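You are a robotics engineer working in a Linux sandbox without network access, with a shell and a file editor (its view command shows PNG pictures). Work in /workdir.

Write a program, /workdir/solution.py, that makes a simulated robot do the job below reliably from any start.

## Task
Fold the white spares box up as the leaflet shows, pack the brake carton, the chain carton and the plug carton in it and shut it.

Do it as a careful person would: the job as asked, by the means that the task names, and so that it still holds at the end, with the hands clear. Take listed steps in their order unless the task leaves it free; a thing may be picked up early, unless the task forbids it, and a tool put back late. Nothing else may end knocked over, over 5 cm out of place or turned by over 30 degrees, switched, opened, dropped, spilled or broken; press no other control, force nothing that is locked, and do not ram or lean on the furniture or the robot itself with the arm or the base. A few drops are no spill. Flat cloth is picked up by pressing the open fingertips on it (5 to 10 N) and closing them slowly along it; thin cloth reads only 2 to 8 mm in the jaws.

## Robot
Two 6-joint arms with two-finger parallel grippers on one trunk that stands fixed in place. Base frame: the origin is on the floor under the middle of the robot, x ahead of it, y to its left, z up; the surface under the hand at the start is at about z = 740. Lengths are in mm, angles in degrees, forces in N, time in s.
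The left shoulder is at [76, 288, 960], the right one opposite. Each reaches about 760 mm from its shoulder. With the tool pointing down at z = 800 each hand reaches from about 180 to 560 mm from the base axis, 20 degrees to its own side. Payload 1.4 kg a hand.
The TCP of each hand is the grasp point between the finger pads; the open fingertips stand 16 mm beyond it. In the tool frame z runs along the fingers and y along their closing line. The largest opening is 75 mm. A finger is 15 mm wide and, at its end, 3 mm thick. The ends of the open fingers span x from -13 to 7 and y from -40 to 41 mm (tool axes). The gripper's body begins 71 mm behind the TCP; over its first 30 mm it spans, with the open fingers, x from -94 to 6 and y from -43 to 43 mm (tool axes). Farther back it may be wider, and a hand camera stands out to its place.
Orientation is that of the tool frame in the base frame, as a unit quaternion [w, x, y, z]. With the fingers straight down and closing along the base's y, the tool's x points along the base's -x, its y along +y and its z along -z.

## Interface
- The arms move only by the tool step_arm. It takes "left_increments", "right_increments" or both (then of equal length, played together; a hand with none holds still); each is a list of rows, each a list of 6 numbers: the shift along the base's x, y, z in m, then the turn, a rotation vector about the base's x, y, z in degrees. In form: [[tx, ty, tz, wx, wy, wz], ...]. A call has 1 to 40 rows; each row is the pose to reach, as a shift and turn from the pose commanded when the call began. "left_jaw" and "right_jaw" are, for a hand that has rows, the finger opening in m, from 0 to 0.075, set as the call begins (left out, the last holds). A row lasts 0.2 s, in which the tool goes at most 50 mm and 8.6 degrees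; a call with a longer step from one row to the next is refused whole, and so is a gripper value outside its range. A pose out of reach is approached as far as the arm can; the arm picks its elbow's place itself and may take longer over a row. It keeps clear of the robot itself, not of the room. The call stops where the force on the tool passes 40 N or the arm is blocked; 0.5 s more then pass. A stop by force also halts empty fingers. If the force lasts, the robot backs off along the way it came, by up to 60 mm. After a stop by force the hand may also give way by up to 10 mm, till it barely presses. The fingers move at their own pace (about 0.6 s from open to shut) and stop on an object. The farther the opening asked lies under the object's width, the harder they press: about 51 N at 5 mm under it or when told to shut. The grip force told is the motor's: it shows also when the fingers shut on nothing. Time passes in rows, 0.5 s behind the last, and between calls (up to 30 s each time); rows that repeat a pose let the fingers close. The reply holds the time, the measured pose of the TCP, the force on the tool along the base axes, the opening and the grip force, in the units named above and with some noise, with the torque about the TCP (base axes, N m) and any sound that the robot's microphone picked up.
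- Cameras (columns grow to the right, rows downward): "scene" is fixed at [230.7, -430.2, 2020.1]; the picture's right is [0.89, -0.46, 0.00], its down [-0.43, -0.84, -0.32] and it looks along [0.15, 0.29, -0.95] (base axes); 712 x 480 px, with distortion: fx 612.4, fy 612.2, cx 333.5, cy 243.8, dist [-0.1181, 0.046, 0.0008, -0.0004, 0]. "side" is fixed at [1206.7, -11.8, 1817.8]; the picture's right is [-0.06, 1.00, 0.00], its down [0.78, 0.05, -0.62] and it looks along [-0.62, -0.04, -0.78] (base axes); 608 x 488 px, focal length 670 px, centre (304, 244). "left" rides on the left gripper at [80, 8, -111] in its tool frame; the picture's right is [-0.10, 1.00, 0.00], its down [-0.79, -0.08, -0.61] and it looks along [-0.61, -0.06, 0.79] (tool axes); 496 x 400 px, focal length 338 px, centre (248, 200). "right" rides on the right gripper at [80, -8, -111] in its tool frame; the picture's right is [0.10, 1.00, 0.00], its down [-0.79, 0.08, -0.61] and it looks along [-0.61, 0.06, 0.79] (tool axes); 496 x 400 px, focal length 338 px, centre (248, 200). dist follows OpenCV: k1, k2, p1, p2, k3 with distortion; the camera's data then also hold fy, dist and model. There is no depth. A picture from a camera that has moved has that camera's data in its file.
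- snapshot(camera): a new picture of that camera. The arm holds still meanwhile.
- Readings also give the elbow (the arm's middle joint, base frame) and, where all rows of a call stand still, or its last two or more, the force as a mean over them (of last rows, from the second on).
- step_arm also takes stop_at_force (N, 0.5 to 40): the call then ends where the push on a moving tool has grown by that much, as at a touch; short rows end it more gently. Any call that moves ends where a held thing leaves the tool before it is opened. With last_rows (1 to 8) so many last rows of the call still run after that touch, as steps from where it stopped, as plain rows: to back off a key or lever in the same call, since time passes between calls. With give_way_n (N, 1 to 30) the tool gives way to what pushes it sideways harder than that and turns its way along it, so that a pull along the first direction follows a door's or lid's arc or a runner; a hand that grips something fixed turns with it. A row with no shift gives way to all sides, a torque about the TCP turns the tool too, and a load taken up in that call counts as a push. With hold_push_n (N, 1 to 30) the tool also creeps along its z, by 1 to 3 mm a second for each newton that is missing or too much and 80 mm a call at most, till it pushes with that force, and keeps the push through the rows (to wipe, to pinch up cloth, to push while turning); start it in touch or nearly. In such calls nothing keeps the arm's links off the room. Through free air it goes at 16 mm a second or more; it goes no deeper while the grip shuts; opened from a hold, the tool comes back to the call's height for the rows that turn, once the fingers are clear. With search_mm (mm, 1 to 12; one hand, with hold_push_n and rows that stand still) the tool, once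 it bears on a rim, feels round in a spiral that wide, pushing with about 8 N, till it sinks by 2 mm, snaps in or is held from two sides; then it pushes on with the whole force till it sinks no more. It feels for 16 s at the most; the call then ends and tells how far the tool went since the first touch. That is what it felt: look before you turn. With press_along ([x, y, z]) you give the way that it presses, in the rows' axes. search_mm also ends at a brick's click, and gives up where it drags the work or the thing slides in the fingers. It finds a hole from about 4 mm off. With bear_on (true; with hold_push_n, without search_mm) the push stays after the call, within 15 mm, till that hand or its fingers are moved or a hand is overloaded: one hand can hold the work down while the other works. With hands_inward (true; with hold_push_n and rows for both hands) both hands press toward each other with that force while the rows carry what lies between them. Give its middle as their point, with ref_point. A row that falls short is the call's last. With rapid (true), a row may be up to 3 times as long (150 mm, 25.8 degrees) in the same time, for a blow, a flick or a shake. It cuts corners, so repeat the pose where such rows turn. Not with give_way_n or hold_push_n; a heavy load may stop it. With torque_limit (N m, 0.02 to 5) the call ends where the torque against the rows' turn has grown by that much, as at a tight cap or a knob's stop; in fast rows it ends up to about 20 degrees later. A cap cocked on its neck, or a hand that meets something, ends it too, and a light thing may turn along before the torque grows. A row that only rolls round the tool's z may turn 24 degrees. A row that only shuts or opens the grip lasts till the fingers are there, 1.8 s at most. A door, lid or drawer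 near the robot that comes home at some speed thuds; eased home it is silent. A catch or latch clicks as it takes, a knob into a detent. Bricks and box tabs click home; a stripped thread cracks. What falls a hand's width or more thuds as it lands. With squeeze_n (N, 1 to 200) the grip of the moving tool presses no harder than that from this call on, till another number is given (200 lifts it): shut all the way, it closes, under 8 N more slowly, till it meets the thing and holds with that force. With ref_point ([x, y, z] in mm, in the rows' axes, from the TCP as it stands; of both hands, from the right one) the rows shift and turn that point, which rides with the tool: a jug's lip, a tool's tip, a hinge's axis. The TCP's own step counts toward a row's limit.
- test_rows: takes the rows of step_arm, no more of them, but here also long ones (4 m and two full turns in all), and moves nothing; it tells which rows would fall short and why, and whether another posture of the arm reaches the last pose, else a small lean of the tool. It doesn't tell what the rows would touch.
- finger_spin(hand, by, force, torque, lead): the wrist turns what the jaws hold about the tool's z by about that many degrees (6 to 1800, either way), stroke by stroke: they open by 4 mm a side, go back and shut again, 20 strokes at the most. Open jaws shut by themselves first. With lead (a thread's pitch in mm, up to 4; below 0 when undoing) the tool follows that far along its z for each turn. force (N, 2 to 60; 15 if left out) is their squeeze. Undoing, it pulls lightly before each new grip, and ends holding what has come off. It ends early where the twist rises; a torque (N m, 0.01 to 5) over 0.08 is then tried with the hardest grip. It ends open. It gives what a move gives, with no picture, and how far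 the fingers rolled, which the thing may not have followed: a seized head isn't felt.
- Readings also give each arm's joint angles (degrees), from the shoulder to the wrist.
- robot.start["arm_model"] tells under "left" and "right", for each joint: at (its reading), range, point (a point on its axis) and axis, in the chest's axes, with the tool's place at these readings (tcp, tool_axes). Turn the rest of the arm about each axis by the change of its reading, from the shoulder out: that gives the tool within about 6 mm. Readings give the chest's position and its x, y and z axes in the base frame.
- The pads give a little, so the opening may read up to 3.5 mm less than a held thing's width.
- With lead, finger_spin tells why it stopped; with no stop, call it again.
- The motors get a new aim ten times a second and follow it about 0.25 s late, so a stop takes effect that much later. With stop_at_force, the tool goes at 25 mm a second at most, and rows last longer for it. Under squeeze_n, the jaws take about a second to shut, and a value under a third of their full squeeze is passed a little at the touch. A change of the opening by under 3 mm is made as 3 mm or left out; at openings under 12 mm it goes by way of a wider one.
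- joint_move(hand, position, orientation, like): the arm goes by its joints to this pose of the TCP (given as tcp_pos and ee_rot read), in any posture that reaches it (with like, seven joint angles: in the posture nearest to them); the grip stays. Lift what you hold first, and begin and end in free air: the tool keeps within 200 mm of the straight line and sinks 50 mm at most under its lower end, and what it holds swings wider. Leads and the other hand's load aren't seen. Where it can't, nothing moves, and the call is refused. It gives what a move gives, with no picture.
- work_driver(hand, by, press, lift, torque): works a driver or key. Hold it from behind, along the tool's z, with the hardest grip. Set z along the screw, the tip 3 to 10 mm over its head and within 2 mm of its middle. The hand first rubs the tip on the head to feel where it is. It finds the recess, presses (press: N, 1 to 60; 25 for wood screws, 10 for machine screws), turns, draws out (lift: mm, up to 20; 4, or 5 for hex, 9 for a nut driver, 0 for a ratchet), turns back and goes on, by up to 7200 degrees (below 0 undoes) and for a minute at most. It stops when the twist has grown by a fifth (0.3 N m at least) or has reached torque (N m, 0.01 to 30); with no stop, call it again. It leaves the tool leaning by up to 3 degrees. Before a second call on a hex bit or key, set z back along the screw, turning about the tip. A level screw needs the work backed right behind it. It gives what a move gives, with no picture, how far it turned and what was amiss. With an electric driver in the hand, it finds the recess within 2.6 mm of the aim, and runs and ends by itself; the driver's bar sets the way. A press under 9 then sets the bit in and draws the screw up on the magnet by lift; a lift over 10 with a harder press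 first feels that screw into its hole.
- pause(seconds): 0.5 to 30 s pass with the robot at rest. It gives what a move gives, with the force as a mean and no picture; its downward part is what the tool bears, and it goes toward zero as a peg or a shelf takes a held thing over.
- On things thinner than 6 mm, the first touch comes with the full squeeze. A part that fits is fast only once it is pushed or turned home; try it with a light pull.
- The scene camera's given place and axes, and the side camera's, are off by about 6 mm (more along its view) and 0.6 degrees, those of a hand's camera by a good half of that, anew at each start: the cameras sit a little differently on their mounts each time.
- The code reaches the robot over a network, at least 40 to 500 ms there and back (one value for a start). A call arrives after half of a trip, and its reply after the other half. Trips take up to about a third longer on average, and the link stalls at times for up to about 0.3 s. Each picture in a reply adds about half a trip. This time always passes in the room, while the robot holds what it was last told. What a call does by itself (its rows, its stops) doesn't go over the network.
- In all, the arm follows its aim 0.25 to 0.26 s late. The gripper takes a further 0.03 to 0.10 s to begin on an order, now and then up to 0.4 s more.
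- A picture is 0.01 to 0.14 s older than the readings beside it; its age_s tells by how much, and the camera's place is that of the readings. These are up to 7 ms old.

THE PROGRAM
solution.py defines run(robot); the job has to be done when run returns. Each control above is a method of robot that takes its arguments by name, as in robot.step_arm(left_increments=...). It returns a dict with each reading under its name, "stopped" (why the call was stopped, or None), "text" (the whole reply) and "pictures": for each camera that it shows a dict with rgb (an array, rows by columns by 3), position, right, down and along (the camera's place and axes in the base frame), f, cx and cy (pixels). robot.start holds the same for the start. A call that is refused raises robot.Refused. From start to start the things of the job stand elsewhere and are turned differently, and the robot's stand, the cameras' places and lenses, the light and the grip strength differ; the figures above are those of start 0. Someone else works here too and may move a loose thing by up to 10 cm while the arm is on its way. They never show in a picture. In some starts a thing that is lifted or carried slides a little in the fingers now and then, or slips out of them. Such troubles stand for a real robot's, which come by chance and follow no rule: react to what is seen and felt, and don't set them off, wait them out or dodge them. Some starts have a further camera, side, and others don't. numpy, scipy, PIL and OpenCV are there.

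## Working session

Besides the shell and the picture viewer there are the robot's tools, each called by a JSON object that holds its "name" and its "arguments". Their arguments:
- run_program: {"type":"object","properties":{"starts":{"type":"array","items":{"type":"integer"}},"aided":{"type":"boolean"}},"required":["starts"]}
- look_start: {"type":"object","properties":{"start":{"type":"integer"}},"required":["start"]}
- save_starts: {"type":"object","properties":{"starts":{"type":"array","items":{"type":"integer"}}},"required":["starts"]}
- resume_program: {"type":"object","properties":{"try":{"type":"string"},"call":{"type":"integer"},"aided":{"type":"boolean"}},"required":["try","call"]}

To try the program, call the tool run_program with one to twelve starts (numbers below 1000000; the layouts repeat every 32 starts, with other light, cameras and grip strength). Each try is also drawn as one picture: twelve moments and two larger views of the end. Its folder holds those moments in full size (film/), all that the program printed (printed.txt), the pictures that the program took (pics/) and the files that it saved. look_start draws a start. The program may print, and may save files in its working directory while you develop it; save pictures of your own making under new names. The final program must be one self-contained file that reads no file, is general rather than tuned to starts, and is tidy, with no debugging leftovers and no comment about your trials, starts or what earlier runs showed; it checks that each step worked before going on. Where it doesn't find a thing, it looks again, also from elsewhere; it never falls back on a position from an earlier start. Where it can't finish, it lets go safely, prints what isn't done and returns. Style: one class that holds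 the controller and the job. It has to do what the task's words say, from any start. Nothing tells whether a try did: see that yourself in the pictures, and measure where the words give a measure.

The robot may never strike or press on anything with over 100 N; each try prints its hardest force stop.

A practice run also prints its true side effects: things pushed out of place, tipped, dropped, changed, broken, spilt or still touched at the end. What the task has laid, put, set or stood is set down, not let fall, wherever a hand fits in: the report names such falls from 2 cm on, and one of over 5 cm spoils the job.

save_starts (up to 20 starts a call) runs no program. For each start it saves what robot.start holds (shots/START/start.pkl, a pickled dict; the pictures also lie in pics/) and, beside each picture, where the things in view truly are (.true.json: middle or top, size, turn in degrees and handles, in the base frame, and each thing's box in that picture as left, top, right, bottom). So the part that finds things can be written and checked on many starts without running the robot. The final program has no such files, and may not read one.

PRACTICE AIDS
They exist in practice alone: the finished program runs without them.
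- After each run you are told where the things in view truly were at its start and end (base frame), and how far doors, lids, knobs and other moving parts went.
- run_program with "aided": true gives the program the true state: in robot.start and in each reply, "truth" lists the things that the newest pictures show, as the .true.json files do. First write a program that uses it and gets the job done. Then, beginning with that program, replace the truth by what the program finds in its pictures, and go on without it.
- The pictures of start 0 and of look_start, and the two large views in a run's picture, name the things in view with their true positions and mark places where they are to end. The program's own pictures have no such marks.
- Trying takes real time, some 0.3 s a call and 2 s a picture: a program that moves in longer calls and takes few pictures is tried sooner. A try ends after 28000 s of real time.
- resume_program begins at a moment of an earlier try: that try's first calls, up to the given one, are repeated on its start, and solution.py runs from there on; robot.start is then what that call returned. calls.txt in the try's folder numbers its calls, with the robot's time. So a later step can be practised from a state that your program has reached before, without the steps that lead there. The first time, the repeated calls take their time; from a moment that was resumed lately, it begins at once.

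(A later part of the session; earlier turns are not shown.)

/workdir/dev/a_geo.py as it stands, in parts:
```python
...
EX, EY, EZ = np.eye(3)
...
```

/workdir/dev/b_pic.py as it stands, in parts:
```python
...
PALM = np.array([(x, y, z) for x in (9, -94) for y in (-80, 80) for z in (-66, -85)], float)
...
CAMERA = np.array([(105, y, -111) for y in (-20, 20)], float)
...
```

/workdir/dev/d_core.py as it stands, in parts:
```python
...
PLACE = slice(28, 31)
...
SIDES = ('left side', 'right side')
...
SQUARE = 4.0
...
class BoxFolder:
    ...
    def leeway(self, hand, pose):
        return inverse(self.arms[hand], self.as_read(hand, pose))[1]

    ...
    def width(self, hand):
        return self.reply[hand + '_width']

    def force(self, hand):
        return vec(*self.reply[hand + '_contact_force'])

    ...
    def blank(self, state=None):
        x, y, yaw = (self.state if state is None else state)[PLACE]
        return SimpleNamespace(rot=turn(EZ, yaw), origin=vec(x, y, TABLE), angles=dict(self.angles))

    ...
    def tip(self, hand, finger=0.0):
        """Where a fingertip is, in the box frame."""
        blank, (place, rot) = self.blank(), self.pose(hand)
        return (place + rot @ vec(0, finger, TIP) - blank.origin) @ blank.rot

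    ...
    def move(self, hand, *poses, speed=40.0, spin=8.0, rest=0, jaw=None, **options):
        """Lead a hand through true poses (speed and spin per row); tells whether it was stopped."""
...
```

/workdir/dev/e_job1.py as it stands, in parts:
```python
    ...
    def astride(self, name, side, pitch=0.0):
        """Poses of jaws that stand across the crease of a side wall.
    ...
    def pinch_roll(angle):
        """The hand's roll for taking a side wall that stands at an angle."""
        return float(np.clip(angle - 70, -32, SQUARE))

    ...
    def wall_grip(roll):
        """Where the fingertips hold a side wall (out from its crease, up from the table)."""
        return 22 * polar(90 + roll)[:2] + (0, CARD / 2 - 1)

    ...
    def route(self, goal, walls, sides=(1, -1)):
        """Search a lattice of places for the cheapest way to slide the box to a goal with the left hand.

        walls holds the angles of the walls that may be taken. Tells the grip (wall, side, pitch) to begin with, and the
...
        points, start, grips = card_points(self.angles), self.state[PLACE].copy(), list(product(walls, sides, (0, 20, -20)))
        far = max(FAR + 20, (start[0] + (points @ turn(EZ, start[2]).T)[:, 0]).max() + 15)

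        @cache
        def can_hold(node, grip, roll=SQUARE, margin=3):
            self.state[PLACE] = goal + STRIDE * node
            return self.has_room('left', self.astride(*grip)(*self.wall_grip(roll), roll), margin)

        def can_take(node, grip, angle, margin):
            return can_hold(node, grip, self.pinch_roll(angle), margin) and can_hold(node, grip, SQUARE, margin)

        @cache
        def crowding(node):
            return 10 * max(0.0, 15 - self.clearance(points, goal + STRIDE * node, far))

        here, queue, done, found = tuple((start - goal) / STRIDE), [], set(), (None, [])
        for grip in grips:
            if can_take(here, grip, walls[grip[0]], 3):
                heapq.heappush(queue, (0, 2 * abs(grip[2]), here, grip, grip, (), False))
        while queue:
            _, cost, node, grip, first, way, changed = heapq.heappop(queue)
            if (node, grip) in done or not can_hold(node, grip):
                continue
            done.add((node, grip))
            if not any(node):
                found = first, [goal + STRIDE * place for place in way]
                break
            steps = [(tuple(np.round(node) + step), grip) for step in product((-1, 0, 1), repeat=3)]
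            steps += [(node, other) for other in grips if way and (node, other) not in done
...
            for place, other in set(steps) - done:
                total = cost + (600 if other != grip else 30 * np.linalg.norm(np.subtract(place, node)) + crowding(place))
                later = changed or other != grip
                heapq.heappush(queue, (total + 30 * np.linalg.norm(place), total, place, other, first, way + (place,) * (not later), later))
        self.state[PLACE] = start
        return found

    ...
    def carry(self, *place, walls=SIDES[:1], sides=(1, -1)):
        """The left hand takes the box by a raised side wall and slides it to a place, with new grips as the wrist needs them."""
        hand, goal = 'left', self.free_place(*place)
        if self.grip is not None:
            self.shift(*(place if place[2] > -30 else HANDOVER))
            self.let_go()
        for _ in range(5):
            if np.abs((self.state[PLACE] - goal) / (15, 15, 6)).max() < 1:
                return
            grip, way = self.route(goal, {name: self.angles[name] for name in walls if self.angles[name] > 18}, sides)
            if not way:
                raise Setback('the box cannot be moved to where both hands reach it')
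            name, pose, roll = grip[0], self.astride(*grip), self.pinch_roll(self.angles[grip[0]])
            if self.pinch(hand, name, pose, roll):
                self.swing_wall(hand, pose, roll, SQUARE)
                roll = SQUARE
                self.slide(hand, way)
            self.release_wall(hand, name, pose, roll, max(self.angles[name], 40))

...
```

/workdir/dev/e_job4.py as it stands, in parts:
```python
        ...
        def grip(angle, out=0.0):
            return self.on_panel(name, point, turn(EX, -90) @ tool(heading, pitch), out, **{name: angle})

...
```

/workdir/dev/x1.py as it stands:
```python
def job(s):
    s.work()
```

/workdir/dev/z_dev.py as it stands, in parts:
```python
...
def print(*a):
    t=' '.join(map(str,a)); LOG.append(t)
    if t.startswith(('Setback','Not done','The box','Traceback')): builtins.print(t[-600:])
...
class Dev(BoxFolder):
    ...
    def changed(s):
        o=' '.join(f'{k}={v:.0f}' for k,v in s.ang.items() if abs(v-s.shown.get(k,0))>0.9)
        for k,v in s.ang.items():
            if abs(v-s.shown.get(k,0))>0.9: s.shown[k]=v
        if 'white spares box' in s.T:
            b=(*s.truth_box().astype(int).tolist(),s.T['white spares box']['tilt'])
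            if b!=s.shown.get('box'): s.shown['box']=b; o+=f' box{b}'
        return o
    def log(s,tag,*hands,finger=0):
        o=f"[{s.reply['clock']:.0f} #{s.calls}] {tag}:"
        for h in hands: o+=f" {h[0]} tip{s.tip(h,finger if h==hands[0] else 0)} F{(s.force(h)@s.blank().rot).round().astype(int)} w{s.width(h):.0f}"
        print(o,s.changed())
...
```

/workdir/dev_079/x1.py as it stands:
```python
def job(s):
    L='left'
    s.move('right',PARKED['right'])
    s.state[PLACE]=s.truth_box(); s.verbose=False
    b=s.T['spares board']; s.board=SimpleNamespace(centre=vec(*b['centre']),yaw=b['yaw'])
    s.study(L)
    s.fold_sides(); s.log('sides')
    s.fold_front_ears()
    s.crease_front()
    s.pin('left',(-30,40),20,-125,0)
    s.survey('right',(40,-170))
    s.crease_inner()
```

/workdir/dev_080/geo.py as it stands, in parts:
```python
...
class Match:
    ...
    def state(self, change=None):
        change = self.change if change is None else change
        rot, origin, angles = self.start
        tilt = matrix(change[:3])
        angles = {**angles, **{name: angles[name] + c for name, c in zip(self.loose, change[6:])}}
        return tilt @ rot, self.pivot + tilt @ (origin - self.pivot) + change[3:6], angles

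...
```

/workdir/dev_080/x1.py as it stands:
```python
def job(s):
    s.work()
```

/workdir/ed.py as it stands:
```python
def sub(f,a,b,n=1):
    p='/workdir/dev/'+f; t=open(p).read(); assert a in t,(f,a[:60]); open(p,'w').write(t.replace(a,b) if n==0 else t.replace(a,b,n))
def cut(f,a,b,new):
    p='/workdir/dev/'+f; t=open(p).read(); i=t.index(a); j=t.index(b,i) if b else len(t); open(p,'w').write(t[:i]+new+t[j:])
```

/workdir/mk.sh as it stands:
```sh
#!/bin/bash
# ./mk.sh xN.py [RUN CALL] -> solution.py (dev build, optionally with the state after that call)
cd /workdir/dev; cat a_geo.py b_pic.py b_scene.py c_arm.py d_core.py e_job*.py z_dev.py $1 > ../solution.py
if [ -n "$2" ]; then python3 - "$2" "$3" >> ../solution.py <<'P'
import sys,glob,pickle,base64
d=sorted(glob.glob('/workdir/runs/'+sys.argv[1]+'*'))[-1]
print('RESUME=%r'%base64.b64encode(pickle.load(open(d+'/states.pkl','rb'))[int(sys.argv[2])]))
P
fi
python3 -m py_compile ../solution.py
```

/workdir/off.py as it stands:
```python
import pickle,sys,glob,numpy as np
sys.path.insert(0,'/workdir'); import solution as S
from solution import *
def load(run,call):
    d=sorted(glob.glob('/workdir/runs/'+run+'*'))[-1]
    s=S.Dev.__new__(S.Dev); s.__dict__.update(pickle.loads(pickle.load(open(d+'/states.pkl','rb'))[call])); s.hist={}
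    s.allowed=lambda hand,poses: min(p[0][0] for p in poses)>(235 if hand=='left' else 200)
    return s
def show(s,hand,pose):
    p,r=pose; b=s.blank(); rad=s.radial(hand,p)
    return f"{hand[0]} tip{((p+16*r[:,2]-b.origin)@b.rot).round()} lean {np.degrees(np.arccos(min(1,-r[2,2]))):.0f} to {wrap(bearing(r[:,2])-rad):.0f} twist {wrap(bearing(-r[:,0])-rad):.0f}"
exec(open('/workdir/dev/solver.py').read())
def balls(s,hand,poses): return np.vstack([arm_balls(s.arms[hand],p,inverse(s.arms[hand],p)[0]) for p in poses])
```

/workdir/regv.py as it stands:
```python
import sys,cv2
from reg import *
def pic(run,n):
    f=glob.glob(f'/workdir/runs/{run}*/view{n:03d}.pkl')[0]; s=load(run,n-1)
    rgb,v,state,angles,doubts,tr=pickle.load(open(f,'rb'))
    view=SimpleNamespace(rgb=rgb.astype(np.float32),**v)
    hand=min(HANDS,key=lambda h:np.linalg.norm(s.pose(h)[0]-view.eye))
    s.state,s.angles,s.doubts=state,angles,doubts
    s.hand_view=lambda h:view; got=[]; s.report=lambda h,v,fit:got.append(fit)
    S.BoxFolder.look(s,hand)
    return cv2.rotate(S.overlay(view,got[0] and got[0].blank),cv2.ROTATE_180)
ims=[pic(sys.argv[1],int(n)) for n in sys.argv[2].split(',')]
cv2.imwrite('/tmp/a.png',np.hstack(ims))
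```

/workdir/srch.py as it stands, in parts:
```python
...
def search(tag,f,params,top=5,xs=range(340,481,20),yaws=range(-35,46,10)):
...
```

```bash
cd /workdir && cat > w2_.py <<'E'
from off import *
import builtins,time
P=builtins.print
s=load('080_start4',17); s.state[:28]=0
s.state[PLACE]=(336,110,-48)
for name in SIDES:
  for side in (1,-1):
    o=f'{name[0]} {side}: '
    for pitch in (0,20,-20,35,-35):
        o+=f' p{pitch}:'
        for roll in (-32,-20,-10,4):
            p=s.astride(name,side,pitch)(*s.wall_grip(roll),roll)
            x,_,z=(p[0]+np.vstack([PALM,CAMERA])@p[1].T).T
            o+=f" {s.leeway('left',p):.0f}{'' if ((x>150)|(z>885)).all() else 'B'}"
    P(o)
E
python3 w2_.py; grep -h "pinched\|roll \|squeeze" runs/080_start4/log.txt runs/080_start6/log.txt | cut -c1-150 | head -12
```

```text
l 1:  p0: -23B -13B -4 11 p20: -36B -23B -12B 4 p-20: -4 2 10 21 p35: -37B -24B -13B 3B p-35: 12 17 22 31
l -1:  p0: -35B -23B -12B 4 p20: -23B -13B -4 5 p-20: -33B -22B -12B 3B p35: -37 -25 -17 -8 p-35: -22B -14B -6B 6B
r 1:  p0: -22 2 24 23 p20: -25 -12 15 13 p-20: -20 7 27 32 p35: -28 -21 5 4 p-35: -20 9 27 39
r -1:  p0: -21 -6 21 45 p20: -20 3 26 36 p-20: -24 -15 11 36 p35: -21 5 27 30 p-35: -26 -19 -3 23
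[37 #26] squeeze: l tip[-120.6   -0.4   -1. ] F[-1  1 24] w47 
[43 #28] roll 36: l tip[-115.4   -3.9    5.4] F[ 7  1 22] w13 ls=5 box(409, 198, -99, 0)
[60 #41] squeeze: l tip[-120.3   -0.7   -1.1] F[-1  3 23] w47 ls=6 box(410, 193, -98, 0)
[66 #43] roll 36: l tip[-114.3   -0.6   15.8] F[ 4 -1 24] w44 ls=51 box(409, 194, -99, 0)
[80 #56] squeeze: l tip[-118.1   -0.    -1.3] F[-3  1 24] w42 ls=24 box(408, 192, -99, 0)
[85 #58] roll 36: l tip[-113.2    0.1   15.1] F[ 6  0 23] w40 ls=70 box(407, 194, -100, 0)
[97 #68] pinched: l tip[-113.8   -2.1   21.8] F[-3  3  7] w2 ls=54 box(407, 192, -99, 0)
[112 #81] pinched: l tip[-108.    -0.5   23.6] F[-1 -1  8] w2 ls=66 box(357, 231, -76, 0)
[146 #100] squeeze: l tip[119.   -1.1  -0.9] F[ 2  2 24] w47  box(347, 240, -78, 0)
[152 #102] roll 36: l tip[113.6   0.1  15.1] F[-8  1 24] w44 rs=45 box(347, 239, -78, 0)
[170 #115] squeeze: l tip[118.   -1.1  -0.6] F[ 3  4 21] w45 rs=20 box(346, 242, -79, 0)
[177 #117] roll 36: l tip[114.1   0.4  14.3] F[-9 -2 24] w42 rs=66 box(345, 240, -78, 0)
```

```bash
cd /workdir && python3 - <<'E'
from ed import *
sub('e_job1.py',"""Tells the grip (wall, side, pitch) to begin with, and the
        places that the box passes till that grip has to change.""","""Tells the grip (wall, side, pitch, roll) to begin with,
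        and the places that the box passes till that grip has to change.""")
cut('e_job1.py',"        def can_take","        @cache\n        def crowding","")
cut('e_job1.py',"        for grip in grips:\n            if can_take","        while queue",'''        for grip, steeper in product(grips, (0, 20)):
            roll = min(self.pinch_roll(walls[grip[0]]) + steeper, SQUARE)
            if can_hold(here, grip, roll):
                heapq.heappush(queue, (0, 2 * abs(grip[2]) + 15 * steeper, here, grip, (*grip, roll), (), False))
''')
sub('e_job1.py',"""            steps += [(node, other) for other in grips if way and (node, other) not in done
                      and can_take(node, other, max(walls[other[0]], 48), 8)]
""","""            steps += [(node, other) for other in grips if way and (node, other) not in done
                      and can_hold(node, other, self.pinch_roll(max(walls[other[0]], 48)), 8)]
""")
sub('e_job1.py',"name, pose, roll = grip[0], self.astride(*grip), self.pinch_roll(self.angles[grip[0]])","name, pose, roll = grip[0], self.astride(*grip[:3]), grip[3]")
E
./mk.sh x1.py; python3 w_.py; sed -n '/def route/,/def slide/p' dev/e_job1.py | tail -28
```

```text
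18 l [36, 36] | (1, -20, -12.0) n5 [350 255 -78] c20/28 0s
19 l [36, 36] | (1, -20, -12.0) n2 [350 255 -78] c-15/28 0s
21 l [36, 36] | (1, -20, -12.0) n4 [350 255 -78] c18/28 0s
5 l [36, 36] | (1, -20, -32.0) n8 [350 255 -78] c0/28 4s
22 l [36, 36] | (-1, 0, -32.0) n5 [380 195 -39] c35/36 | (1, -20, -18.0) n3 [350 255 -78] c74/28 22s
        @cache
        def crowding(node):
            return 10 * max(0.0, 15 - self.clearance(points, goal + STRIDE * node, far))

        here, queue, done, found = tuple((start - goal) / STRIDE), [], set(), (None, [])
        for grip, steeper in product(grips, (0, 20)):
            roll = min(self.pinch_roll(walls[grip[0]]) + steeper, SQUARE)
            if can_hold(here, grip, roll):
                heapq.heappush(queue, (0, 2 * abs(grip[2]) + 15 * steeper, here, grip, (*grip, roll), (), False))
        while queue:
            _, cost, node, grip, first, way, changed = heapq.heappop(queue)
            if (node, grip) in done or not can_hold(node, grip):
                continue
            done.add((node, grip))
            if not any(node):
                found = first, [goal + STRIDE * place for place in way]
                break
            steps = [(tuple(np.round(node) + step), grip) for step in product((-1, 0, 1), repeat=3)]
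            steps += [(node, other) for other in grips if way and (node, other) not in done
                      and can_hold(node, other, self.pinch_roll(max(walls[other[0]], 48)), 8)]
            for place, other in set(steps) - done:
                total = cost + (600 if other != grip else 30 * np.linalg.norm(np.subtract(place, node)) + crowding(place))
                later = changed or other != grip
                heapq.heappush(queue, (total + 30 * np.linalg.norm(place), total, place, other, first, way + (place,) * (not later), later))
        self.state[PLACE] = start
        return found

    def slide(self, hand, way):
```

```bash
cd /workdir
./mk.sh x1.py; cat dev/x1.py
```

```text
def job(s):
    s.work()
```

{"name": "run_program", "arguments": {"starts": [0,6,18,21,25,17], "aided": true}}

```text
start 0: the program ran to its end; ended at 1227 s after 675 calls; force stops 0; side effects: none; picture: runs/081_start0/film.png
truly, at the start (base frame, mm): white spares box middle [360.0, 78.0, 741.0], turned -78.0 degrees; brake carton middle [439.0, -321.0, 762.0], turned 18.0 degrees; white spares box inside top [362.0, 79.0, 743.0], turned -78.0 degrees; chain carton middle [419.0, -238.0, 761.0], turned 8.0 degrees; plug carton middle [398.0, -156.0, 763.0], turned 17.0 degrees; white spares box front wall middle [262.0, 58.0, 741.0], turned to -0.0 degrees (shut 90.0, open 0.0); spares board middle [420.0, -243.0, 746.0], turned 14.0 degrees; white spares box wall top middle [235.0, 52.0, 741.0], turned to -0.0 degrees (shut 90.0, open 0.0); white spares box inner wall middle [208.0, 47.0, 741.0], turned to 0.0 degrees (shut 90.0, open 0.0); white spares box left side middle [335.0, 196.0, 741.0], turned to 0.0 degrees (shut 90.0, open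 0.0); white spares box right side middle [385.0, -40.0, 741.0], turned to 0.0 degrees (shut 90.0, open 0.0); white spares box left front ear middle [235.0, 175.0, 741.0], turned to -0.0 degrees (shut 90.0, open 0.0); white spares box right front ear middle [285.0, -61.0, 741.0], turned to -0.0 degrees (shut 90.0, open 0.0); white spares box back wall middle [459.0, 99.0, 741.0], turned to -0.0 degrees (shut 90.0, open 0.0); white spares box left back ear middle [434.0, 217.0, 741.0], turned to 0.0 degrees (shut 90.0, open 0.0); white spares box right back ear middle [483.0, -19.0, 741.0], turned to 0.0 degrees (shut 90.0, open 0.0)
truly, at the end (base frame, mm): white spares box middle [406.0, 160.0, 741.0], turned 6.0 degrees; brake carton middle [357.0, 162.0, 753.0], turned 96.0 degrees; white spares box inside top [406.0, 162.0, 743.0], turned 6.0 degrees; chain carton middle [418.0, 171.0, 752.0], turned 96.0 degrees; plug carton middle [464.0, 176.0, 754.0], turned 96.0 degrees; white spares box left back ear middle [330.0, 226.0, 765.0], turned to 89.5 degrees (shut 90.0, open 0.0); white spares box back wall middle [398.0, 238.0, 766.0], turned to 87.3 degrees (shut 90.0, open 0.0); spares board middle [420.0, -243.0, 746.0], turned 14.0 degrees; white spares box right back ear middle [468.0, 241.0, 766.0], turned to 89.4 degrees (shut 90.0, open 0.0); white spares box lid middle [405.0, 168.0, 791.0], turned to 91.1 degrees (shut 90.0, open 0.0); white spares box left lid wing middle [315.0, 155.0, 773.0], turned to 93.4 degrees (shut 90.0, open 0.0); white spares box left side middle [311.0, 150.0, 766.0], turned to 91.4 degrees (shut 90.0, open 0.0); white spares box right lid wing middle [496.0, 174.0, 773.0], turned to 93.3 degrees (shut 90.0, open 0.0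); orange t-shirt middle [653.0, -402.0, 775.0], its own corners (two of the hem, then the upper outer ends) [[648.0, -483.0, 742.0], [630.0, -407.0, 741.0], [751.0, -386.0, 741.0], [580.0, -463.0, 743.0]], the middle of its top edge [706.0, -311.0, 742.0], 17% lying open; white spares box right side middle [502.0, 171.0, 766.0], turned to 89.0 degrees (shut 90.0, open 0.0)
truly, parts that move: white spares box front wall turns from 90 (shut) to 0 (open) degrees: -0 at the start, -0.8 to 90.8 on the way, 89.5 at the end; white spares box wall top turns from 90 (shut) to 0 (open) degrees: -0 at the start, -0 to 98.4 on the way, 80.9 at the end; white spares box inner wall turns from 90 (shut) to 0 (open) degrees: 0 at the start, 0 to 109.9 on the way, 98.2 at the end; white spares box left side turns from 90 (shut) to 0 (open) degrees: 0 at the start, 0 to 151 on the way, 91.4 at the end; white spares box right side turns from 90 (shut) to 0 (open) degrees: 0 at the start, 0 to 152.7 on the way, 89 at the end; white spares box left front ear turns from 90 (shut) to 0 (open) degrees: -0 at the start, -39.6 to 137.6 on the way, 89.6 at the end; white spares box right front ear turns from 90 (shut) to 0 (open) degrees: -0 at the start, -46.1 to 145.9 on the way, 89.6 at the end; white spares box back wall turns from 90 (shut) to 0 (open) degrees: -0 at the start, -1.3 to 90.6 on the way, 87.3 at the end
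The box is folded, packed and shut.

start 6: the program ran to its end; ended at 871 s after 476 calls; force stops 1, the hardest at 43 N; side effects: none; picture: runs/081_start6/film.png
truly, at the start (base frame, mm): white spares box middle [421.0, 162.0, 741.0], turned -1.0 degrees; brake carton middle [388.0, -184.0, 762.0], turned -77.0 degrees; white spares box inside top [421.0, 164.0, 743.0], turned -1.0 degrees; chain carton middle [472.0, -171.0, 761.0], turned -87.0 degrees; plug carton middle [556.0, -158.0, 763.0], turned -78.0 degrees; white spares box left front ear middle [299.0, 61.0, 741.0], turned to -0.0 degrees (shut 90.0, open 0.0); white spares box left side middle [300.0, 164.0, 741.0], turned to 0.0 degrees (shut 90.0, open 0.0); white spares box front wall middle [419.0, 61.0, 741.0], turned to -0.0 degrees (shut 90.0, open 0.0); white spares box left back ear middle [301.0, 264.0, 741.0], turned to 0.0 degrees (shut 90.0, open 0.0); white spares box wall top middle [419.0, 34.0, 741.0], turned to -0.0 degrees (shut 90.0, open 0.0); white spares box inner wall middle [419.0, 7.0, 741.0], turned to -0.0 degrees (shut 90.0, open 0.0); white spares box back wall middle [422.0, 263.0, 741.0], turned to -0.0 degrees (shut 90.0, open 0.0); white spares box left lid wing middle [313.0, 363.0, 741.0], turned to 0.0 degrees (shut 90.0, open 0.0); white spares box right front ear middle [540.0, 58.0, 741.0], turned to -0.0 degrees (shut 90.0, open 0.0); white spares box right side middle [541.0, 161.0, 741.0], turned to 0.0 degrees (shut 90.0, open 0.0); white spares box lid middle [423.0, 358.0, 741.0], turned to 0.0 degrees (shut 90.0, open 0.0)
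truly, at the end (base frame, mm): white spares box middle [453.0, 228.0, 741.0], turned -11.0 degrees; brake carton middle [388.0, -184.0, 762.0], turned -77.0 degrees; white spares box inside top [453.0, 229.0, 743.0], turned -11.0 degrees; chain carton middle [472.0, -171.0, 761.0], turned -87.0 degrees; plug carton middle [556.0, -158.0, 763.0], turned -78.0 degrees; white spares box left lid wing middle [382.0, 440.0, 776.0], turned to 0.5 degrees (shut 90.0, open 0.0); white spares box lid flap middle [507.0, 502.0, 799.0], turned to 0.1 degrees (shut 90.0, open 0.0); white spares box left back ear middle [399.0, 317.0, 766.0], turned to 80.2 degrees (shut 90.0, open 0.0); white spares box lid middle [490.0, 416.0, 775.0], turned to -2.1 degrees (shut 90.0, open 0.0); white spares box left side middle [358.0, 246.0, 766.0], turned to 89.6 degrees (shut 90.0, open 0.0); white spares box back wall middle [472.0, 325.0, 749.0], turned to 17.4 degrees (shut 90.0, open 0.0); white spares box right back ear middle [538.0, 290.0, 767.0], turned to 81.3 degrees (shut 90.0, open 0.0); white spares box right lid wing middle [599.0, 397.0, 776.0], turned to 0.7 degrees (shut 90.0, open 0.0); white spares box left front ear middle [372.0, 167.0, 766.0], turned to 87.0 degrees (shut 90.0, open 0.0); spares board middle [467.0, -172.0, 746.0], turned -81.0 degrees; white spares box inner wall middle [437.0, 147.0, 791.0], turned to 62.6 degrees (shut 90.0, open 0.0)
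truly, parts that move: white spares box left front ear turns from 90 (shut) to 0 (open) degrees: -0 at the start, -40.8 to 142.4 on the way, 87 at the end; white spares box left side turns from 90 (shut) to 0 (open) degrees: 0 at the start, 0 to 151.3 on the way, 89.6 at the end; white spares box front wall turns from 90 (shut) to 0 (open) degrees: -0 at the start, -0.2 to 90.6 on the way, 50.8 at the end; white spares box left back ear turns from 90 (shut) to 0 (open) degrees: 0 at the start, -41.3 to 138.6 on the way, 80.2 at the end; white spares box wall top turns from 90 (shut) to 0 (open) degrees: -0 at the start, -0 to 98.4 on the way, 53.8 at the end; white spares box inner wall turns from 90 (shut) to 0 (open) degrees: -0 at the start, -0 to 110.9 on the way, 62.6 at the end; white spares box back wall turns from 90 (shut) to 0 (open) degrees: -0 at the start, -1.3 to 62.9 on the way, 17.4 at the end; white spares box left lid wing turns from 90 (shut) to 0 (open) degrees: 0 at the start, 0 to 0.5 on the way, 0.5 at the end
Setback (back wall up): the box is lost from sight
Setback (back wall up): the left arm met something
Setback (back wall up): the box is lost from sight
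Setback (back wall up): the box is lost from sight
Setback (back wall up): the box is lost from sight
Not done: back wall up, wings and flap folded, cartons packed, lid shut

start 18: the program ran to its end; ended at 714 s after 408 calls; force stops 0; side effects: none; picture: runs/081_start18/film.png
truly, at the start (base frame, mm): white spares box middle [336.0, 110.0, 741.0], turned -48.0 degrees; brake carton middle [340.0, -367.0, 762.0], turned -14.0 degrees; white spares box inside top [337.0, 111.0, 743.0], turned -48.0 degrees; chain carton middle [366.0, -286.0, 761.0], turned -24.0 degrees; plug carton middle [392.0, -205.0, 763.0], turned -15.0 degrees; white spares box front wall middle [261.0, 42.0, 741.0], turned to -0.0 degrees (shut 90.0, open 0.0); white spares box wall top middle [240.0, 24.0, 741.0], turned to -0.0 degrees (shut 90.0, open 0.0); white spares box inner wall middle [220.0, 6.0, 741.0], turned to -0.0 degrees (shut 90.0, open 0.0); spares board middle [365.0, -291.0, 746.0], turned -18.0 degrees; white spares box left front ear middle [179.0, 131.0, 741.0], turned to -0.0 degrees (shut 90.0, open 0.0); white spares box right front ear middle [340.0, -48.0, 741.0], turned to -0.0 degrees (shut 90.0, open 0.0); white spares box left side middle [255.0, 200.0, 741.0], turned to 0.0 degrees (shut 90.0, open 0.0); white spares box right side middle [416.0, 20.0, 741.0], turned to 0.0 degrees (shut 90.0, open 0.0); white spares box back wall middle [411.0, 177.0, 741.0], turned to -0.0 degrees (shut 90.0, open 0.0); white spares box left back ear middle [329.0, 266.0, 741.0], turned to 0.0 degrees (shut 90.0, open 0.0); white spares box right back ear middle [491.0, 87.0, 741.0], turned to 0.0 degrees (shut 90.0, open 0.0)
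truly, at the end (base frame, mm): white spares box middle [403.0, 174.0, 741.0], turned -19.0 degrees; brake carton middle [340.0, -367.0, 762.0], turned -14.0 degrees; white spares box inside top [403.0, 175.0, 743.0], turned -19.0 degrees; chain carton middle [366.0, -286.0, 761.0], turned -24.0 degrees; plug carton middle [392.0, -205.0, 763.0], turned -15.0 degrees; white spares box left lid wing middle [362.0, 398.0, 742.0], turned to 0.5 degrees (shut 90.0, open 0.0); white spares box left back ear middle [332.0, 302.0, 765.0], turned to -20.5 degrees (shut 90.0, open 0.0); spares board middle [365.0, -291.0, 746.0], turned -18.0 degrees; white spares box lid flap middle [494.0, 446.0, 742.0], turned to -0.0 degrees (shut 90.0, open 0.0); white spares box lid middle [465.0, 360.0, 742.0], turned to 0.0 degrees (shut 90.0, open 0.0); white spares box left side middle [310.0, 205.0, 766.0], turned to 86.6 degrees (shut 90.0, open 0.0); white spares box back wall middle [435.0, 269.0, 741.0], turned to 0.0 degrees (shut 90.0, open 0.0); orange t-shirt middle [603.0, -452.0, 775.0], its own corners (two of the hem, then the upper outer ends) [[598.0, -533.0, 742.0], [580.0, -457.0, 741.0], [701.0, -436.0, 741.0], [530.0, -513.0, 743.0]], the middle of its top edge [656.0, -361.0, 742.0], 17% lying open; white spares box right lid wing middle [571.0, 327.0, 742.0], turned to 0.7 degrees (shut 90.0, open 0.0); white spares box right back ear middle [536.0, 232.0, 765.0], turned to -22.9 degrees (shut 90.0, open 0.0); white spares box left front ear middle [311.0, 120.0, 767.0], turned to 76.7 degrees (shut 90.0, open 0.0)
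truly, parts that move: white spares box front wall turns from 90 (shut) to 0 (open) degrees: -0 at the start, -1.4 to 90.8 on the way, 14.2 at the end; white spares box wall top turns from 90 (shut) to 0 (open) degrees: -0 at the start, -0 to 97.1 on the way, 48.8 at the end; white spares box inner wall turns from 90 (shut) to 0 (open) degrees: -0 at the start, -0 to 111.6 on the way, 48.1 at the end; white spares box left front ear turns from 90 (shut) to 0 (open) degrees: -0 at the start, -42.1 to 132.2 on the way, 76.7 at the end; white spares box right front ear turns from 90 (shut) to 0 (open) degrees: -0 at the start, -46.2 to 137.4 on the way, 79.1 at the end; white spares box left side turns from 90 (shut) to 0 (open) degrees: 0 at the start, 0 to 151.6 on the way, 86.6 at the end; white spares box right side turns from 90 (shut) to 0 (open) degrees: 0 at the start, 0 to 152.7 on the way, 87.7 at the end; white spares box back wall turns from 90 (shut) to 0 (open) degrees: -0 at the start, -2.2 to 0.4 on the way, 0 at the end
Setback (back ears in): the front wall is not in the hand
Setback (back ears in): the front wall is not in the hand
Setback (back ears in): the front wall is not in the hand
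Setback (back ears in): the front wall is not in the hand
Setback (back ears in): the front wall is not in the hand
Not done: back ears in, back wall up, wings and flap folded, cartons packed, lid shut

start 21: the program ran to its end; ended at 714 s after 456 calls; force stops 0; side effects: none; picture: runs/081_start21/film.png
truly, at the start (base frame, mm): white spares box middle [335.0, 311.0, 741.0], turned -23.0 degrees; brake carton middle [268.0, -50.0, 762.0], turned -84.0 degrees; white spares box inside top [336.0, 313.0, 743.0], turned -23.0 degrees; chain carton middle [353.0, -47.0, 761.0], turned -94.0 degrees; plug carton middle [438.0, -44.0, 763.0], turned -85.0 degrees; spares board middle [348.0, -47.0, 746.0], turned -88.0 degrees; white spares box left side middle [224.0, 359.0, 741.0], turned to 0.0 degrees (shut 90.0, open 0.0); white spares box left front ear middle [184.0, 265.0, 741.0], turned to -0.0 degrees (shut 90.0, open 0.0); white spares box front wall middle [296.0, 219.0, 741.0], turned to -0.0 degrees (shut 90.0, open 0.0); white spares box wall top middle [285.0, 194.0, 741.0], turned to -0.0 degrees (shut 90.0, open 0.0); white spares box inner wall middle [274.0, 169.0, 741.0], turned to -0.0 degrees (shut 90.0, open 0.0); white spares box left back ear middle [264.0, 451.0, 741.0], turned to 0.0 degrees (shut 90.0, open 0.0); white spares box back wall middle [375.0, 404.0, 741.0], turned to -0.0 degrees (shut 90.0, open 0.0); white spares box right front ear middle [406.0, 170.0, 741.0], turned to -0.0 degrees (shut 90.0, open 0.0); white spares box right side middle [446.0, 264.0, 741.0], turned to 0.0 degrees (shut 90.0, open 0.0); white spares box right back ear middle [485.0, 356.0, 741.0], turned to 0.0 degrees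 (shut 90.0, open 0.0)
truly, at the end (base frame, mm): white spares box middle [430.0, 182.0, 742.0], turned -15.0 degrees; brake carton middle [268.0, -51.0, 762.0], turned -84.0 degrees; white spares box inside top [430.0, 184.0, 743.0], turned -15.0 degrees; chain carton middle [353.0, -48.0, 761.0], turned -94.0 degrees; plug carton middle [438.0, -46.0, 763.0], turned -85.0 degrees; white spares box left lid wing middle [376.0, 404.0, 742.0], turned to 0.5 degrees (shut 90.0, open 0.0); white spares box left back ear middle [352.0, 306.0, 765.0], turned to -21.0 degrees (shut 90.0, open 0.0); white spares box lid flap middle [506.0, 460.0, 742.0], turned to 0.0 degrees (shut 90.0, open 0.0); white spares box lid middle [482.0, 372.0, 741.0], turned to 0.2 degrees (shut 90.0, open 0.0); white spares box left side middle [336.0, 208.0, 766.0], turned to 86.8 degrees (shut 90.0, open 0.0); white spares box back wall middle [457.0, 280.0, 742.0], turned to -0.3 degrees (shut 90.0, open 0.0); white spares box right lid wing middle [589.0, 346.0, 742.0], turned to 0.6 degrees (shut 90.0, open 0.0); white spares box left front ear middle [343.0, 126.0, 767.0], turned to 82.6 degrees (shut 90.0, open 0.0); white spares box right back ear middle [561.0, 248.0, 765.0], turned to -23.8 degrees (shut 90.0, open 0.0); orange t-shirt middle [603.0, -252.0, 775.0], its own corners (two of the hem, then the upper outer ends) [[598.0, -333.0, 742.0], [580.0, -257.0, 741.0], [701.0, -236.0, 741.0], [530.0, -313.0, 743.0]], the middle of its top edge [656.0, -161.0, 742.0], 17% lying open
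truly, parts that move: white spares box left side turns from 90 (shut) to 0 (open) degrees: 0 at the start, 0 to 152.1 on the way, 86.8 at the end; white spares box left front ear turns from 90 (shut) to 0 (open) degrees: -0 at the start, -43.8 to 143.8 on the way, 82.6 at the end; white spares box front wall turns from 90 (shut) to 0 (open) degrees: -0 at the start, -0.1 to 90.6 on the way, 15.7 at the end; white spares box wall top turns from 90 (shut) to 0 (open) degrees: -0 at the start, -0.1 to 108.8 on the way, 60.5 at the end; white spares box inner wall turns from 90 (shut) to 0 (open) degrees: -0 at the start, -4.8 to 113.8 on the way, 26 at the end; white spares box left back ear turns from 90 (shut) to 0 (open) degrees: 0 at the start, -44.2 to 1.4 on the way, -21 at the end; white spares box back wall turns from 90 (shut) to 0 (open) degrees: -0 at the start, -3.1 to 0.5 on the way, -0.3 at the end; white spares box right front ear turns from 90 (shut) to 0 (open) degrees: -0 at the start, -48.5 to 140.1 on the way, 80.9 at the end
Setback (side walls up): the left side is out of reach
Setback (back ears in): the front wall is not in the hand
Setback (back ears in): the front wall is not in the hand
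Setback (back ears in): the front wall is not in the hand
Setback (back ears in): the front wall is not in the hand
Setback (back ears in): the box is lost from sight
Not done: back ears in, back wall up, wings and flap folded, cartons packed, lid shut

start 25: the program ran to its end; ended at 936 s after 462 calls; force stops 0; side effects: none; picture: runs/081_start25/film.png
truly, at the start (base frame, mm): white spares box middle [514.0, 62.0, 741.0], turned 101.0 degrees; brake carton middle [382.0, -203.0, 762.0], turned -73.0 degrees; white spares box inside top [512.0, 62.0, 743.0], turned 101.0 degrees; chain carton middle [465.0, -185.0, 761.0], turned -83.0 degrees; plug carton middle [548.0, -167.0, 763.0], turned -74.0 degrees; white spares box right lid wing middle [297.0, 133.0, 741.0], turned to 0.0 degrees (shut 90.0, open 0.0); white spares box lid middle [321.0, 25.0, 741.0], turned to 0.0 degrees (shut 90.0, open 0.0); white spares box right back ear middle [393.0, 161.0, 741.0], turned to 0.0 degrees (shut 90.0, open 0.0); white spares box back wall middle [415.0, 43.0, 741.0], turned to -0.0 degrees (shut 90.0, open 0.0); white spares box lid flap middle [232.0, 8.0, 741.0], turned to 0.0 degrees (shut 90.0, open 0.0); white spares box left lid wing middle [339.0, -84.0, 741.0], turned to 0.0 degrees (shut 90.0, open 0.0); white spares box right side middle [491.0, 180.0, 741.0], turned to 0.0 degrees (shut 90.0, open 0.0); white spares box left back ear middle [438.0, -75.0, 741.0], turned to 0.0 degrees (shut 90.0, open 0.0); white spares box left side middle [537.0, -57.0, 741.0], turned to 0.0 degrees (shut 90.0, open 0.0); white spares box right front ear middle [592.0, 199.0, 741.0], turned to -0.0 degrees (shut 90.0, open 0.0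); white spares box front wall middle [613.0, 81.0, 741.0], turned to -0.0 degrees (shut 90.0, open 0.0)
truly, at the end (base frame, mm): white spares box middle [406.0, 166.0, 742.0], turned -16.0 degrees; brake carton middle [382.0, -203.0, 762.0], turned -74.0 degrees; white spares box inside top [406.0, 168.0, 743.0], turned -16.0 degrees; chain carton middle [465.0, -185.0, 761.0], turned -84.0 degrees; plug carton middle [548.0, -167.0, 763.0], turned -75.0 degrees; white spares box left lid wing middle [356.0, 388.0, 742.0], turned to 1.0 degrees (shut 90.0, open 0.0); white spares box left back ear middle [330.0, 291.0, 765.0], turned to -23.0 degrees (shut 90.0, open 0.0); white spares box lid flap middle [486.0, 442.0, 742.0], turned to -0.0 degrees (shut 90.0, open 0.0); white spares box lid middle [461.0, 355.0, 742.0], turned to 0.0 degrees (shut 90.0, open 0.0); white spares box back wall middle [434.0, 263.0, 742.0], turned to -0.0 degrees (shut 90.0, open 0.0); white spares box left side middle [313.0, 193.0, 766.0], turned to 89.1 degrees (shut 90.0, open 0.0); spares board middle [460.0, -186.0, 746.0], turned -78.0 degrees; white spares box right lid wing middle [567.0, 326.0, 742.0], turned to 1.0 degrees (shut 90.0, open 0.0); white spares box right back ear middle [538.0, 229.0, 765.0], turned to -27.0 degrees (shut 90.0, open 0.0); white spares box left front ear middle [319.0, 112.0, 766.0], turned to 84.6 degrees (shut 90.0, open 0.0)
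truly, parts that move: white spares box right lid wing turns from 90 (shut) to 0 (open) degrees: 0 at the start, 0 to 1 on the way, 1 at the end; white spares box lid turns from 90 (shut) to 0 (open) degrees: 0 at the start, -0.4 to 0.4 on the way, 0 at the end; white spares box right back ear turns from 90 (shut) to 0 (open) degrees: 0 at the start, -53.6 to 0.3 on the way, -27 at the end; white spares box back wall turns from 90 (shut) to 0 (open) degrees: -0 at the start, -2.4 to 0.6 on the way, -0 at the end; white spares box lid flap turns from 90 (shut) to 0 (open) degrees: 0 at the start, -0.1 to 0 on the way, -0 at the end; white spares box left lid wing turns from 90 (shut) to 0 (open) degrees: 0 at the start, 0 to 1 on the way, 1 at the end; white spares box right side turns from 90 (shut) to 0 (open) degrees: 0 at the start, 0 to 154.7 on the way, 88.8 at the end; white spares box left back ear turns from 90 (shut) to 0 (open) degrees: 0 at the start, -46.8 to 0.6 on the way, -23 at the end
Setback (back ears in): the front wall is not in the hand
Setback (back ears in): the front wall is not in the hand
Setback (back ears in): the front wall is not in the hand
Setback (back ears in): the front wall is not in the hand
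Setback (back ears in): the front wall is not in the hand
Not done: back ears in, back wall up, wings and flap folded, cartons packed, lid shut

start 17: the program ran to its end; ended at 1248 s after 709 calls; force stops 1, the hardest at 47 N; side effects: none; picture: runs/081_start17/film.png
truly, at the start (base frame, mm): white spares box middle [414.0, 117.0, 741.0], turned -10.0 degrees; brake carton middle [436.0, -181.0, 762.0], turned -93.0 degrees; white spares box inside top [415.0, 119.0, 743.0], turned -10.0 degrees; chain carton middle [521.0, -191.0, 761.0], turned -103.0 degrees; plug carton middle [605.0, -202.0, 763.0], turned -94.0 degrees; white spares box left front ear middle [277.0, 39.0, 741.0], turned to -0.0 degrees (shut 90.0, open 0.0); white spares box left side middle [296.0, 139.0, 741.0], turned to 0.0 degrees (shut 90.0, open 0.0); white spares box front wall middle [396.0, 18.0, 741.0], turned to -0.0 degrees (shut 90.0, open 0.0); white spares box wall top middle [391.0, -9.0, 741.0], turned to -0.0 degrees (shut 90.0, open 0.0); white spares box inner wall middle [386.0, -35.0, 741.0], turned to -0.0 degrees (shut 90.0, open 0.0); white spares box left back ear middle [314.0, 238.0, 741.0], turned to 0.0 degrees (shut 90.0, open 0.0); white spares box back wall middle [433.0, 217.0, 741.0], turned to -0.0 degrees (shut 90.0, open 0.0); white spares box right front ear middle [514.0, -5.0, 741.0], turned to -0.0 degrees (shut 90.0, open 0.0); white spares box right side middle [533.0, 96.0, 741.0], turned to 0.0 degrees (shut 90.0, open 0.0); white spares box left lid wing middle [342.0, 333.0, 741.0], turned to 0.0 degrees (shut 90.0, open 0.0); white spares box lid middle [450.0, 311.0, 741.0], turned to 0.0 degrees (shut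 90.0, open 0.0)
truly, at the end (base frame, mm): white spares box middle [404.0, 165.0, 741.0], turned 7.0 degrees; brake carton middle [353.0, 167.0, 753.0], turned -83.0 degrees; white spares box inside top [404.0, 167.0, 743.0], turned 7.0 degrees; chain carton middle [411.0, 174.0, 752.0], turned -83.0 degrees; plug carton middle [460.0, 179.0, 754.0], turned -84.0 degrees; white spares box left back ear middle [327.0, 230.0, 765.0], turned to 89.5 degrees (shut 90.0, open 0.0); white spares box back wall middle [395.0, 242.0, 766.0], turned to 87.4 degrees (shut 90.0, open 0.0); white spares box right back ear middle [464.0, 246.0, 766.0], turned to 89.5 degrees (shut 90.0, open 0.0); white spares box lid middle [403.0, 172.0, 789.0], turned to 92.9 degrees (shut 90.0, open 0.0); white spares box left lid wing middle [313.0, 158.0, 771.0], turned to 93.4 degrees (shut 90.0, open 0.0); white spares box left side middle [309.0, 153.0, 766.0], turned to 91.5 degrees (shut 90.0, open 0.0); spares board middle [516.0, -191.0, 746.0], turned -97.0 degrees; white spares box right lid wing middle [494.0, 180.0, 771.0], turned to 92.3 degrees (shut 90.0, open 0.0); white spares box right side middle [500.0, 177.0, 766.0], turned to 89.3 degrees (shut 90.0, open 0.0)
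truly, parts that move: white spares box left front ear turns from 90 (shut) to 0 (open) degrees: -0 at the start, -43.9 to 145.6 on the way, 89.6 at the end; white spares box left side turns from 90 (shut) to 0 (open) degrees: 0 at the start, 0 to 152.1 on the way, 91.5 at the end; white spares box front wall turns from 90 (shut) to 0 (open) degrees: -0 at the start, -0.1 to 90.6 on the way, 89.5 at the end; white spares box wall top turns from 90 (shut) to 0 (open) degrees: -0 at the start, -0 to 98.4 on the way, 81 at the end; white spares box inner wall turns from 90 (shut) to 0 (open) degrees: -0 at the start, -0 to 108.9 on the way, 98 at the end; white spares box left back ear turns from 90 (shut) to 0 (open) degrees: 0 at the start, -44.4 to 134.6 on the way, 89.5 at the end; white spares box back wall turns from 90 (shut) to 0 (open) degrees: -0 at the start, -1.3 to 90.5 on the way, 87.4 at the end; white spares box right front ear turns from 90 (shut) to 0 (open) degrees: -0 at the start, -45.2 to 144.9 on the way, 89.6 at the end
Setback (side walls up): the left arm met something
The box is folded, packed and shut.
```

```bash
cd /workdir && cat > lg.py <<'E'
import sys,re
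# lg.py RUN from-regex to-regex [exclude-regex] [maxlines]
L=open(f'/workdir/runs/{sys.argv[1]}/log.txt').read().split('\n')
i=next(k for k,l in enumerate(L) if re.search(sys.argv[2],l)); j=next((k for k,l in enumerate(L) if k>i and re.search(sys.argv[3],l)),len(L))
ex=sys.argv[4] if len(sys.argv)>4 and sys.argv[4] else '$^'; n=int(sys.argv[5]) if len(sys.argv)>5 else 60
print('==',sys.argv[1])
for l in [l for l in L[i:j+1] if not re.search(ex,l)][:n]: print(re.sub(r'\[ ','[',re.sub(r' +',' ',re.sub(r'(\d)\.(\d| |\])',lambda m:m.group(1)+(']' if m.group(2)==']' else ' ' if m.group(2)==' ' else ''),l) if 'look' not in l else l))[:190])
E
for s in 0 17 6 18 21 25; do python3 lg.py 081_start$s '\] shut: r' 'STEP 3' 'steer' 14; done
```

```text
== 081_start0
[510 #287] shut: r tip[31 -73 2] F[-2 -12 4] w8 wt=70 iw=110
[518 #293] open: r tip[34 -73 96] F[0 0 -2] w24 wt=77 iw=102
 #297 look r 122/0.93 moved[-1.1 1.3 0.7] wt=53±5(77) iw=53±5(102)
 #305 heard: click, click
[542 #307] seated 2: 
 #310 look l 110/0.83 moved[-2.5 -5.6 -0.8] lfe=87±3(90)
[549 #310] STEP 3: 
== 081_start17
[611 #354] shut: r tip[30 -72 5] F[-1 -4 4] w8 wt=71 iw=109
[619 #360] open: r tip[34 -71 93] F[0 10 1] w24 fw=90 wt=78 iw=101
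 #364 look r 59/0.88 moved[-0.2 2.7 0.8] wt=53±5(78) iw=52±5(101)
 #372 heard: click, click
[641 #374] seated 2: 
 #377 look l 110/0.78 moved[-5. -5.7 -0.8] 
[648 #377] STEP 3: 
== 081_start6
[558 #298] shut: r tip[30 -73 2] F[0 6 1] w9 wt=71 iw=110 box(385, 199, -40, 0)
[566 #304] open: r tip[31 -72 95] F[0 8 0] w24 wt=70
 #308 look r 64/0.90 moved[-1.5 2.9 0.6] wt=49±5(70) iw=49±5(109)
[590 #318] seated 0: box(386, 199, -40, 0)
 #320 look r 65/0.90 moved[1.2 -0.3 -0.1] wt=49±5(70) iw=49±5(108)
[604 #329] seated 0: 
 #331 look r 63/0.90 moved[-0. 0.2 0. ] wt=49±5(70) iw=49±5(108)
[621 #341] seated 0: iw=107 box(387, 200, -40, 0)
 #344 look l 90/0.71 moved[-2.2 -4.3 -0.3] wt=80±6(70) iw=99±6(107)
[628 #344] STEP 3: 
== 081_start18
[461 #262] shut: r tip[28 -70 8] F[1 -3 2] w8 fw=90 wt=68 iw=112 box(384, 198, -40, 0)
[469 #268] open: r tip[29 -71 101] F[0 -8 -1] w24 fw=52 wt=55 iw=64 lfe=87 rfe=87 ls=89 box(383, 197, -40, 0)
 #272 look r 147/0.96 moved[-3.4 1.6 0.3] ls=85±3(89) fw=90±6(52) wt=56±5(55) iw=56±5(64)
[489 #279] seated 0: 
 #281 look r 139/0.96 moved[0.9 -1.1 -0.1] fw=90±6(52) wt=56±5(56) iw=56±5(64)
[504 #291] seated 0: 
 #293 look r 136/0.97 moved[-0.1 -0. 0. ] fw=90±6(52) wt=56±5(56) iw=56±5(64)
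[519 #303] seated 0: 
 #306 look l FAILED (np.int64(93), np.float64(0.51))
 #308 look l 114/0.78 moved[-1.1 0.1 -0.1] fw=90±9(52) wt=80±9(56) iw=59±7(64)
[530 #308] STEP 3: 
== 081_start21
[510 #326] shut: r tip[29 -71 10] F[1 -10 3] w8 fw=90 wt=66 iw=114
[518 #332] open: r tip[32 -77 102 ] F[0 10 -1] w24 ls=90 lfe=87 fw=52 wt=55 iw=65 rfe=87
 #336 look r 83/0.92 moved[-2.3 2.1 0.4] ls=84±3(89) fw=90±6(52) wt=54±5(55) iw=53±5(65)
[538 #346] seated 0: 
 #348 look r 132/0.91 moved[1.4 -1.4 -0.2] ls=88±3(90) fw=90±6(51) wt=55±5(56) iw=55±5(65)
[551 #358] seated 0: box(387, 221, -40, 0)
 #360 look r 96/0.91 moved[-0.1 0.5 0.1] fw=90±6(52) wt=55±5(56) iw=54±5(65)
 #370 right hand SHORT: row 5 (row 5: the arm can't take that pose from this posture; short by 7 mm and 0 degrees)
[565 #370] seated 0: 
 #373 look l 77/0.64 moved[-1.8 -1.7 -0.2] fw=90±6(52) wt=80±6(56) iw=50±6(65)
[572 #373] STEP 3: 
== 081_start25
[567 #267] shut: r tip[29 -72 5] F[0 8 6] w9 wt=68 iw=112 box(384, 195, -39, 0)
[576 #273] open: r tip[30 -73 93] F[-1 9 0] w24 rfe=88 fw=52 wt=55 iw=64 lfe=87
 #277 look r 117/0.93 moved[-1.8 -0.2 0.5] ls=84±3(90) fw=90±6(52) wt=56±5(55) iw=55±5(64)
 #286 right hand SHORT: row 5 (row 5: the arm can't take that pose from this posture; short by 7 mm and 0 degrees)
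[602 #286] seated 0: 
 #288 look r 124/0.83 moved[0.4 -0.9 -0.1] ls=84±3(90) fw=90±6(51) wt=53±5(57) iw=52±5(65)
[619 #298] seated 0: 
 #300 look r 105/0.94 moved[-0.4 -0.5 0. ] ls=84±3(90) fw=90±6(51) wt=55±5(57) iw=54±5(65)
[637 #310] seated 0: fw=50 box(384, 196, -39, 0)
 #313 look l FAILED (np.int64(117), np.float64(0.57))
 #315 look l 127/0.65 moved[-13. -31.2 -0.2] ls=80±3(90) rs=98±3(90) fw=90±9(50) wt=80±9(57) iw=99±9(65)
[649 #315] STEP 3: 
```

```bash
cd /workdir && python3 lg.py 081_start21 'pinned: l.*' 'STEP 3' 'xxx' 400 | grep -B16 "shut: r" | cut -c1-110; sed -i "s/o=' '.join(f'{k}={v:.0f}' for k,v in s.ang.items() if abs(v-s.shown.get(k,0))>0.9)/o=' '.join(f'{k}={v:.0f}' for k,v in s.ang.items() if abs(v-s.shown.get(k,0))>0.9)/" dev/z_dev.py
cat > dev/x2.py <<'E'
def job(s):
    def fine(t): print(t,s.tip('right').round(1),s.force('right')@s.blank().rot,s.width('right'),s.reply['right_gripper_force'],[round(s.ang[k],1) for k in('fw','wt','iw')],s.clicks)
    s.move('right', rest=1); fine('0')
    for squeeze in (25,15):
        s.move('right', rest=3, jaw=0, squeeze_n=squeeze); fine(squeeze)
    p,r=s.aims['right']
    for d in (5,10,15,20,25):
        s.move('right',(p-d*EZ,r),speed=5); fine(f'd{d}')
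    for squeeze in (10,7):
        s.move('right', rest=3, jaw=0, squeeze_n=squeeze); fine(squeeze)
    s.move('right',(p,r),speed=10); fine('up')
    s.move('right', rest=2, jaw=24, squeeze_n=200); fine('open')
E
./mk.sh x2.py 081_start21 326
```

```text
[490 #310] steer: r tip[30 -170 30] F[2 1 -2] w0 
[491 #311] steer: r tip[31 -158 48] F[-1 4 -2] w10 ls=88 fw=36 rfe=84 rs=88
[492 #312] steer: r tip[29 -141 62] F[0 3 -1] w29 fw=46 wt=3 iw=3
[494 #313] steer: r tip[30 -120 74] F[0 1 1] w49 ls=87 lfe=86 fw=57 wt=5 iw=4 rfe=86 rs=87
[495 #314] steer: r tip[30 -102 82] F[0 -4 0] w49 lfe=87 fw=70 rfe=87
[496 #315] steer: r tip[30 -83 85] F[1 -7 -1] w49 lfe=89 fw=83 rfe=89
[498 #316] steer: r tip[30 -67 84 ] F[0 -8 1] w49 lfe=90 fw=90 wt=10 iw=8 rfe=90
[499 #317] steer: r tip[30 -53 75] F[1 -8 4] w49 wt=30 iw=13
[500 #318] steer: r tip[29 -42 64] F[1 -8 4] w49 lfe=92 wt=53 rfe=92
[501 #319] steer: r tip[28 -36 55] F[2 -11 7] w49 lfe=94 wt=68 rfe=93
[502 #320] steer: r tip[28 -39 39] F[1 -7 8] w42 ls=89 wt=90 rs=89
[503 #321] steer: r tip[29 -46 30] F[0 -10 9] w32 ls=90 lfe=93 wt=98 iw=22 rs=91
 #322 stopped in row 3 (right hand): the held thing left the tool; the commanded pose is now the measured one
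[507 #323] steer: r tip[27 -22 27] F[1 -3 11] w33 lfe=90 wt=98 iw=58 rfe=90
[508 #324] steer: r tip[31 -55 -1] F[-1 13 -3] w34 fw=88 wt=95 iw=52
[509 #325] steer: r tip[30 -50 8 ] F[-1 -9 -2] w28 wt=97 iw=57
[510 #326] shut: r tip[29 -71 10] F[1 -10 3] w8 fw=90 wt=66 iw=114
```

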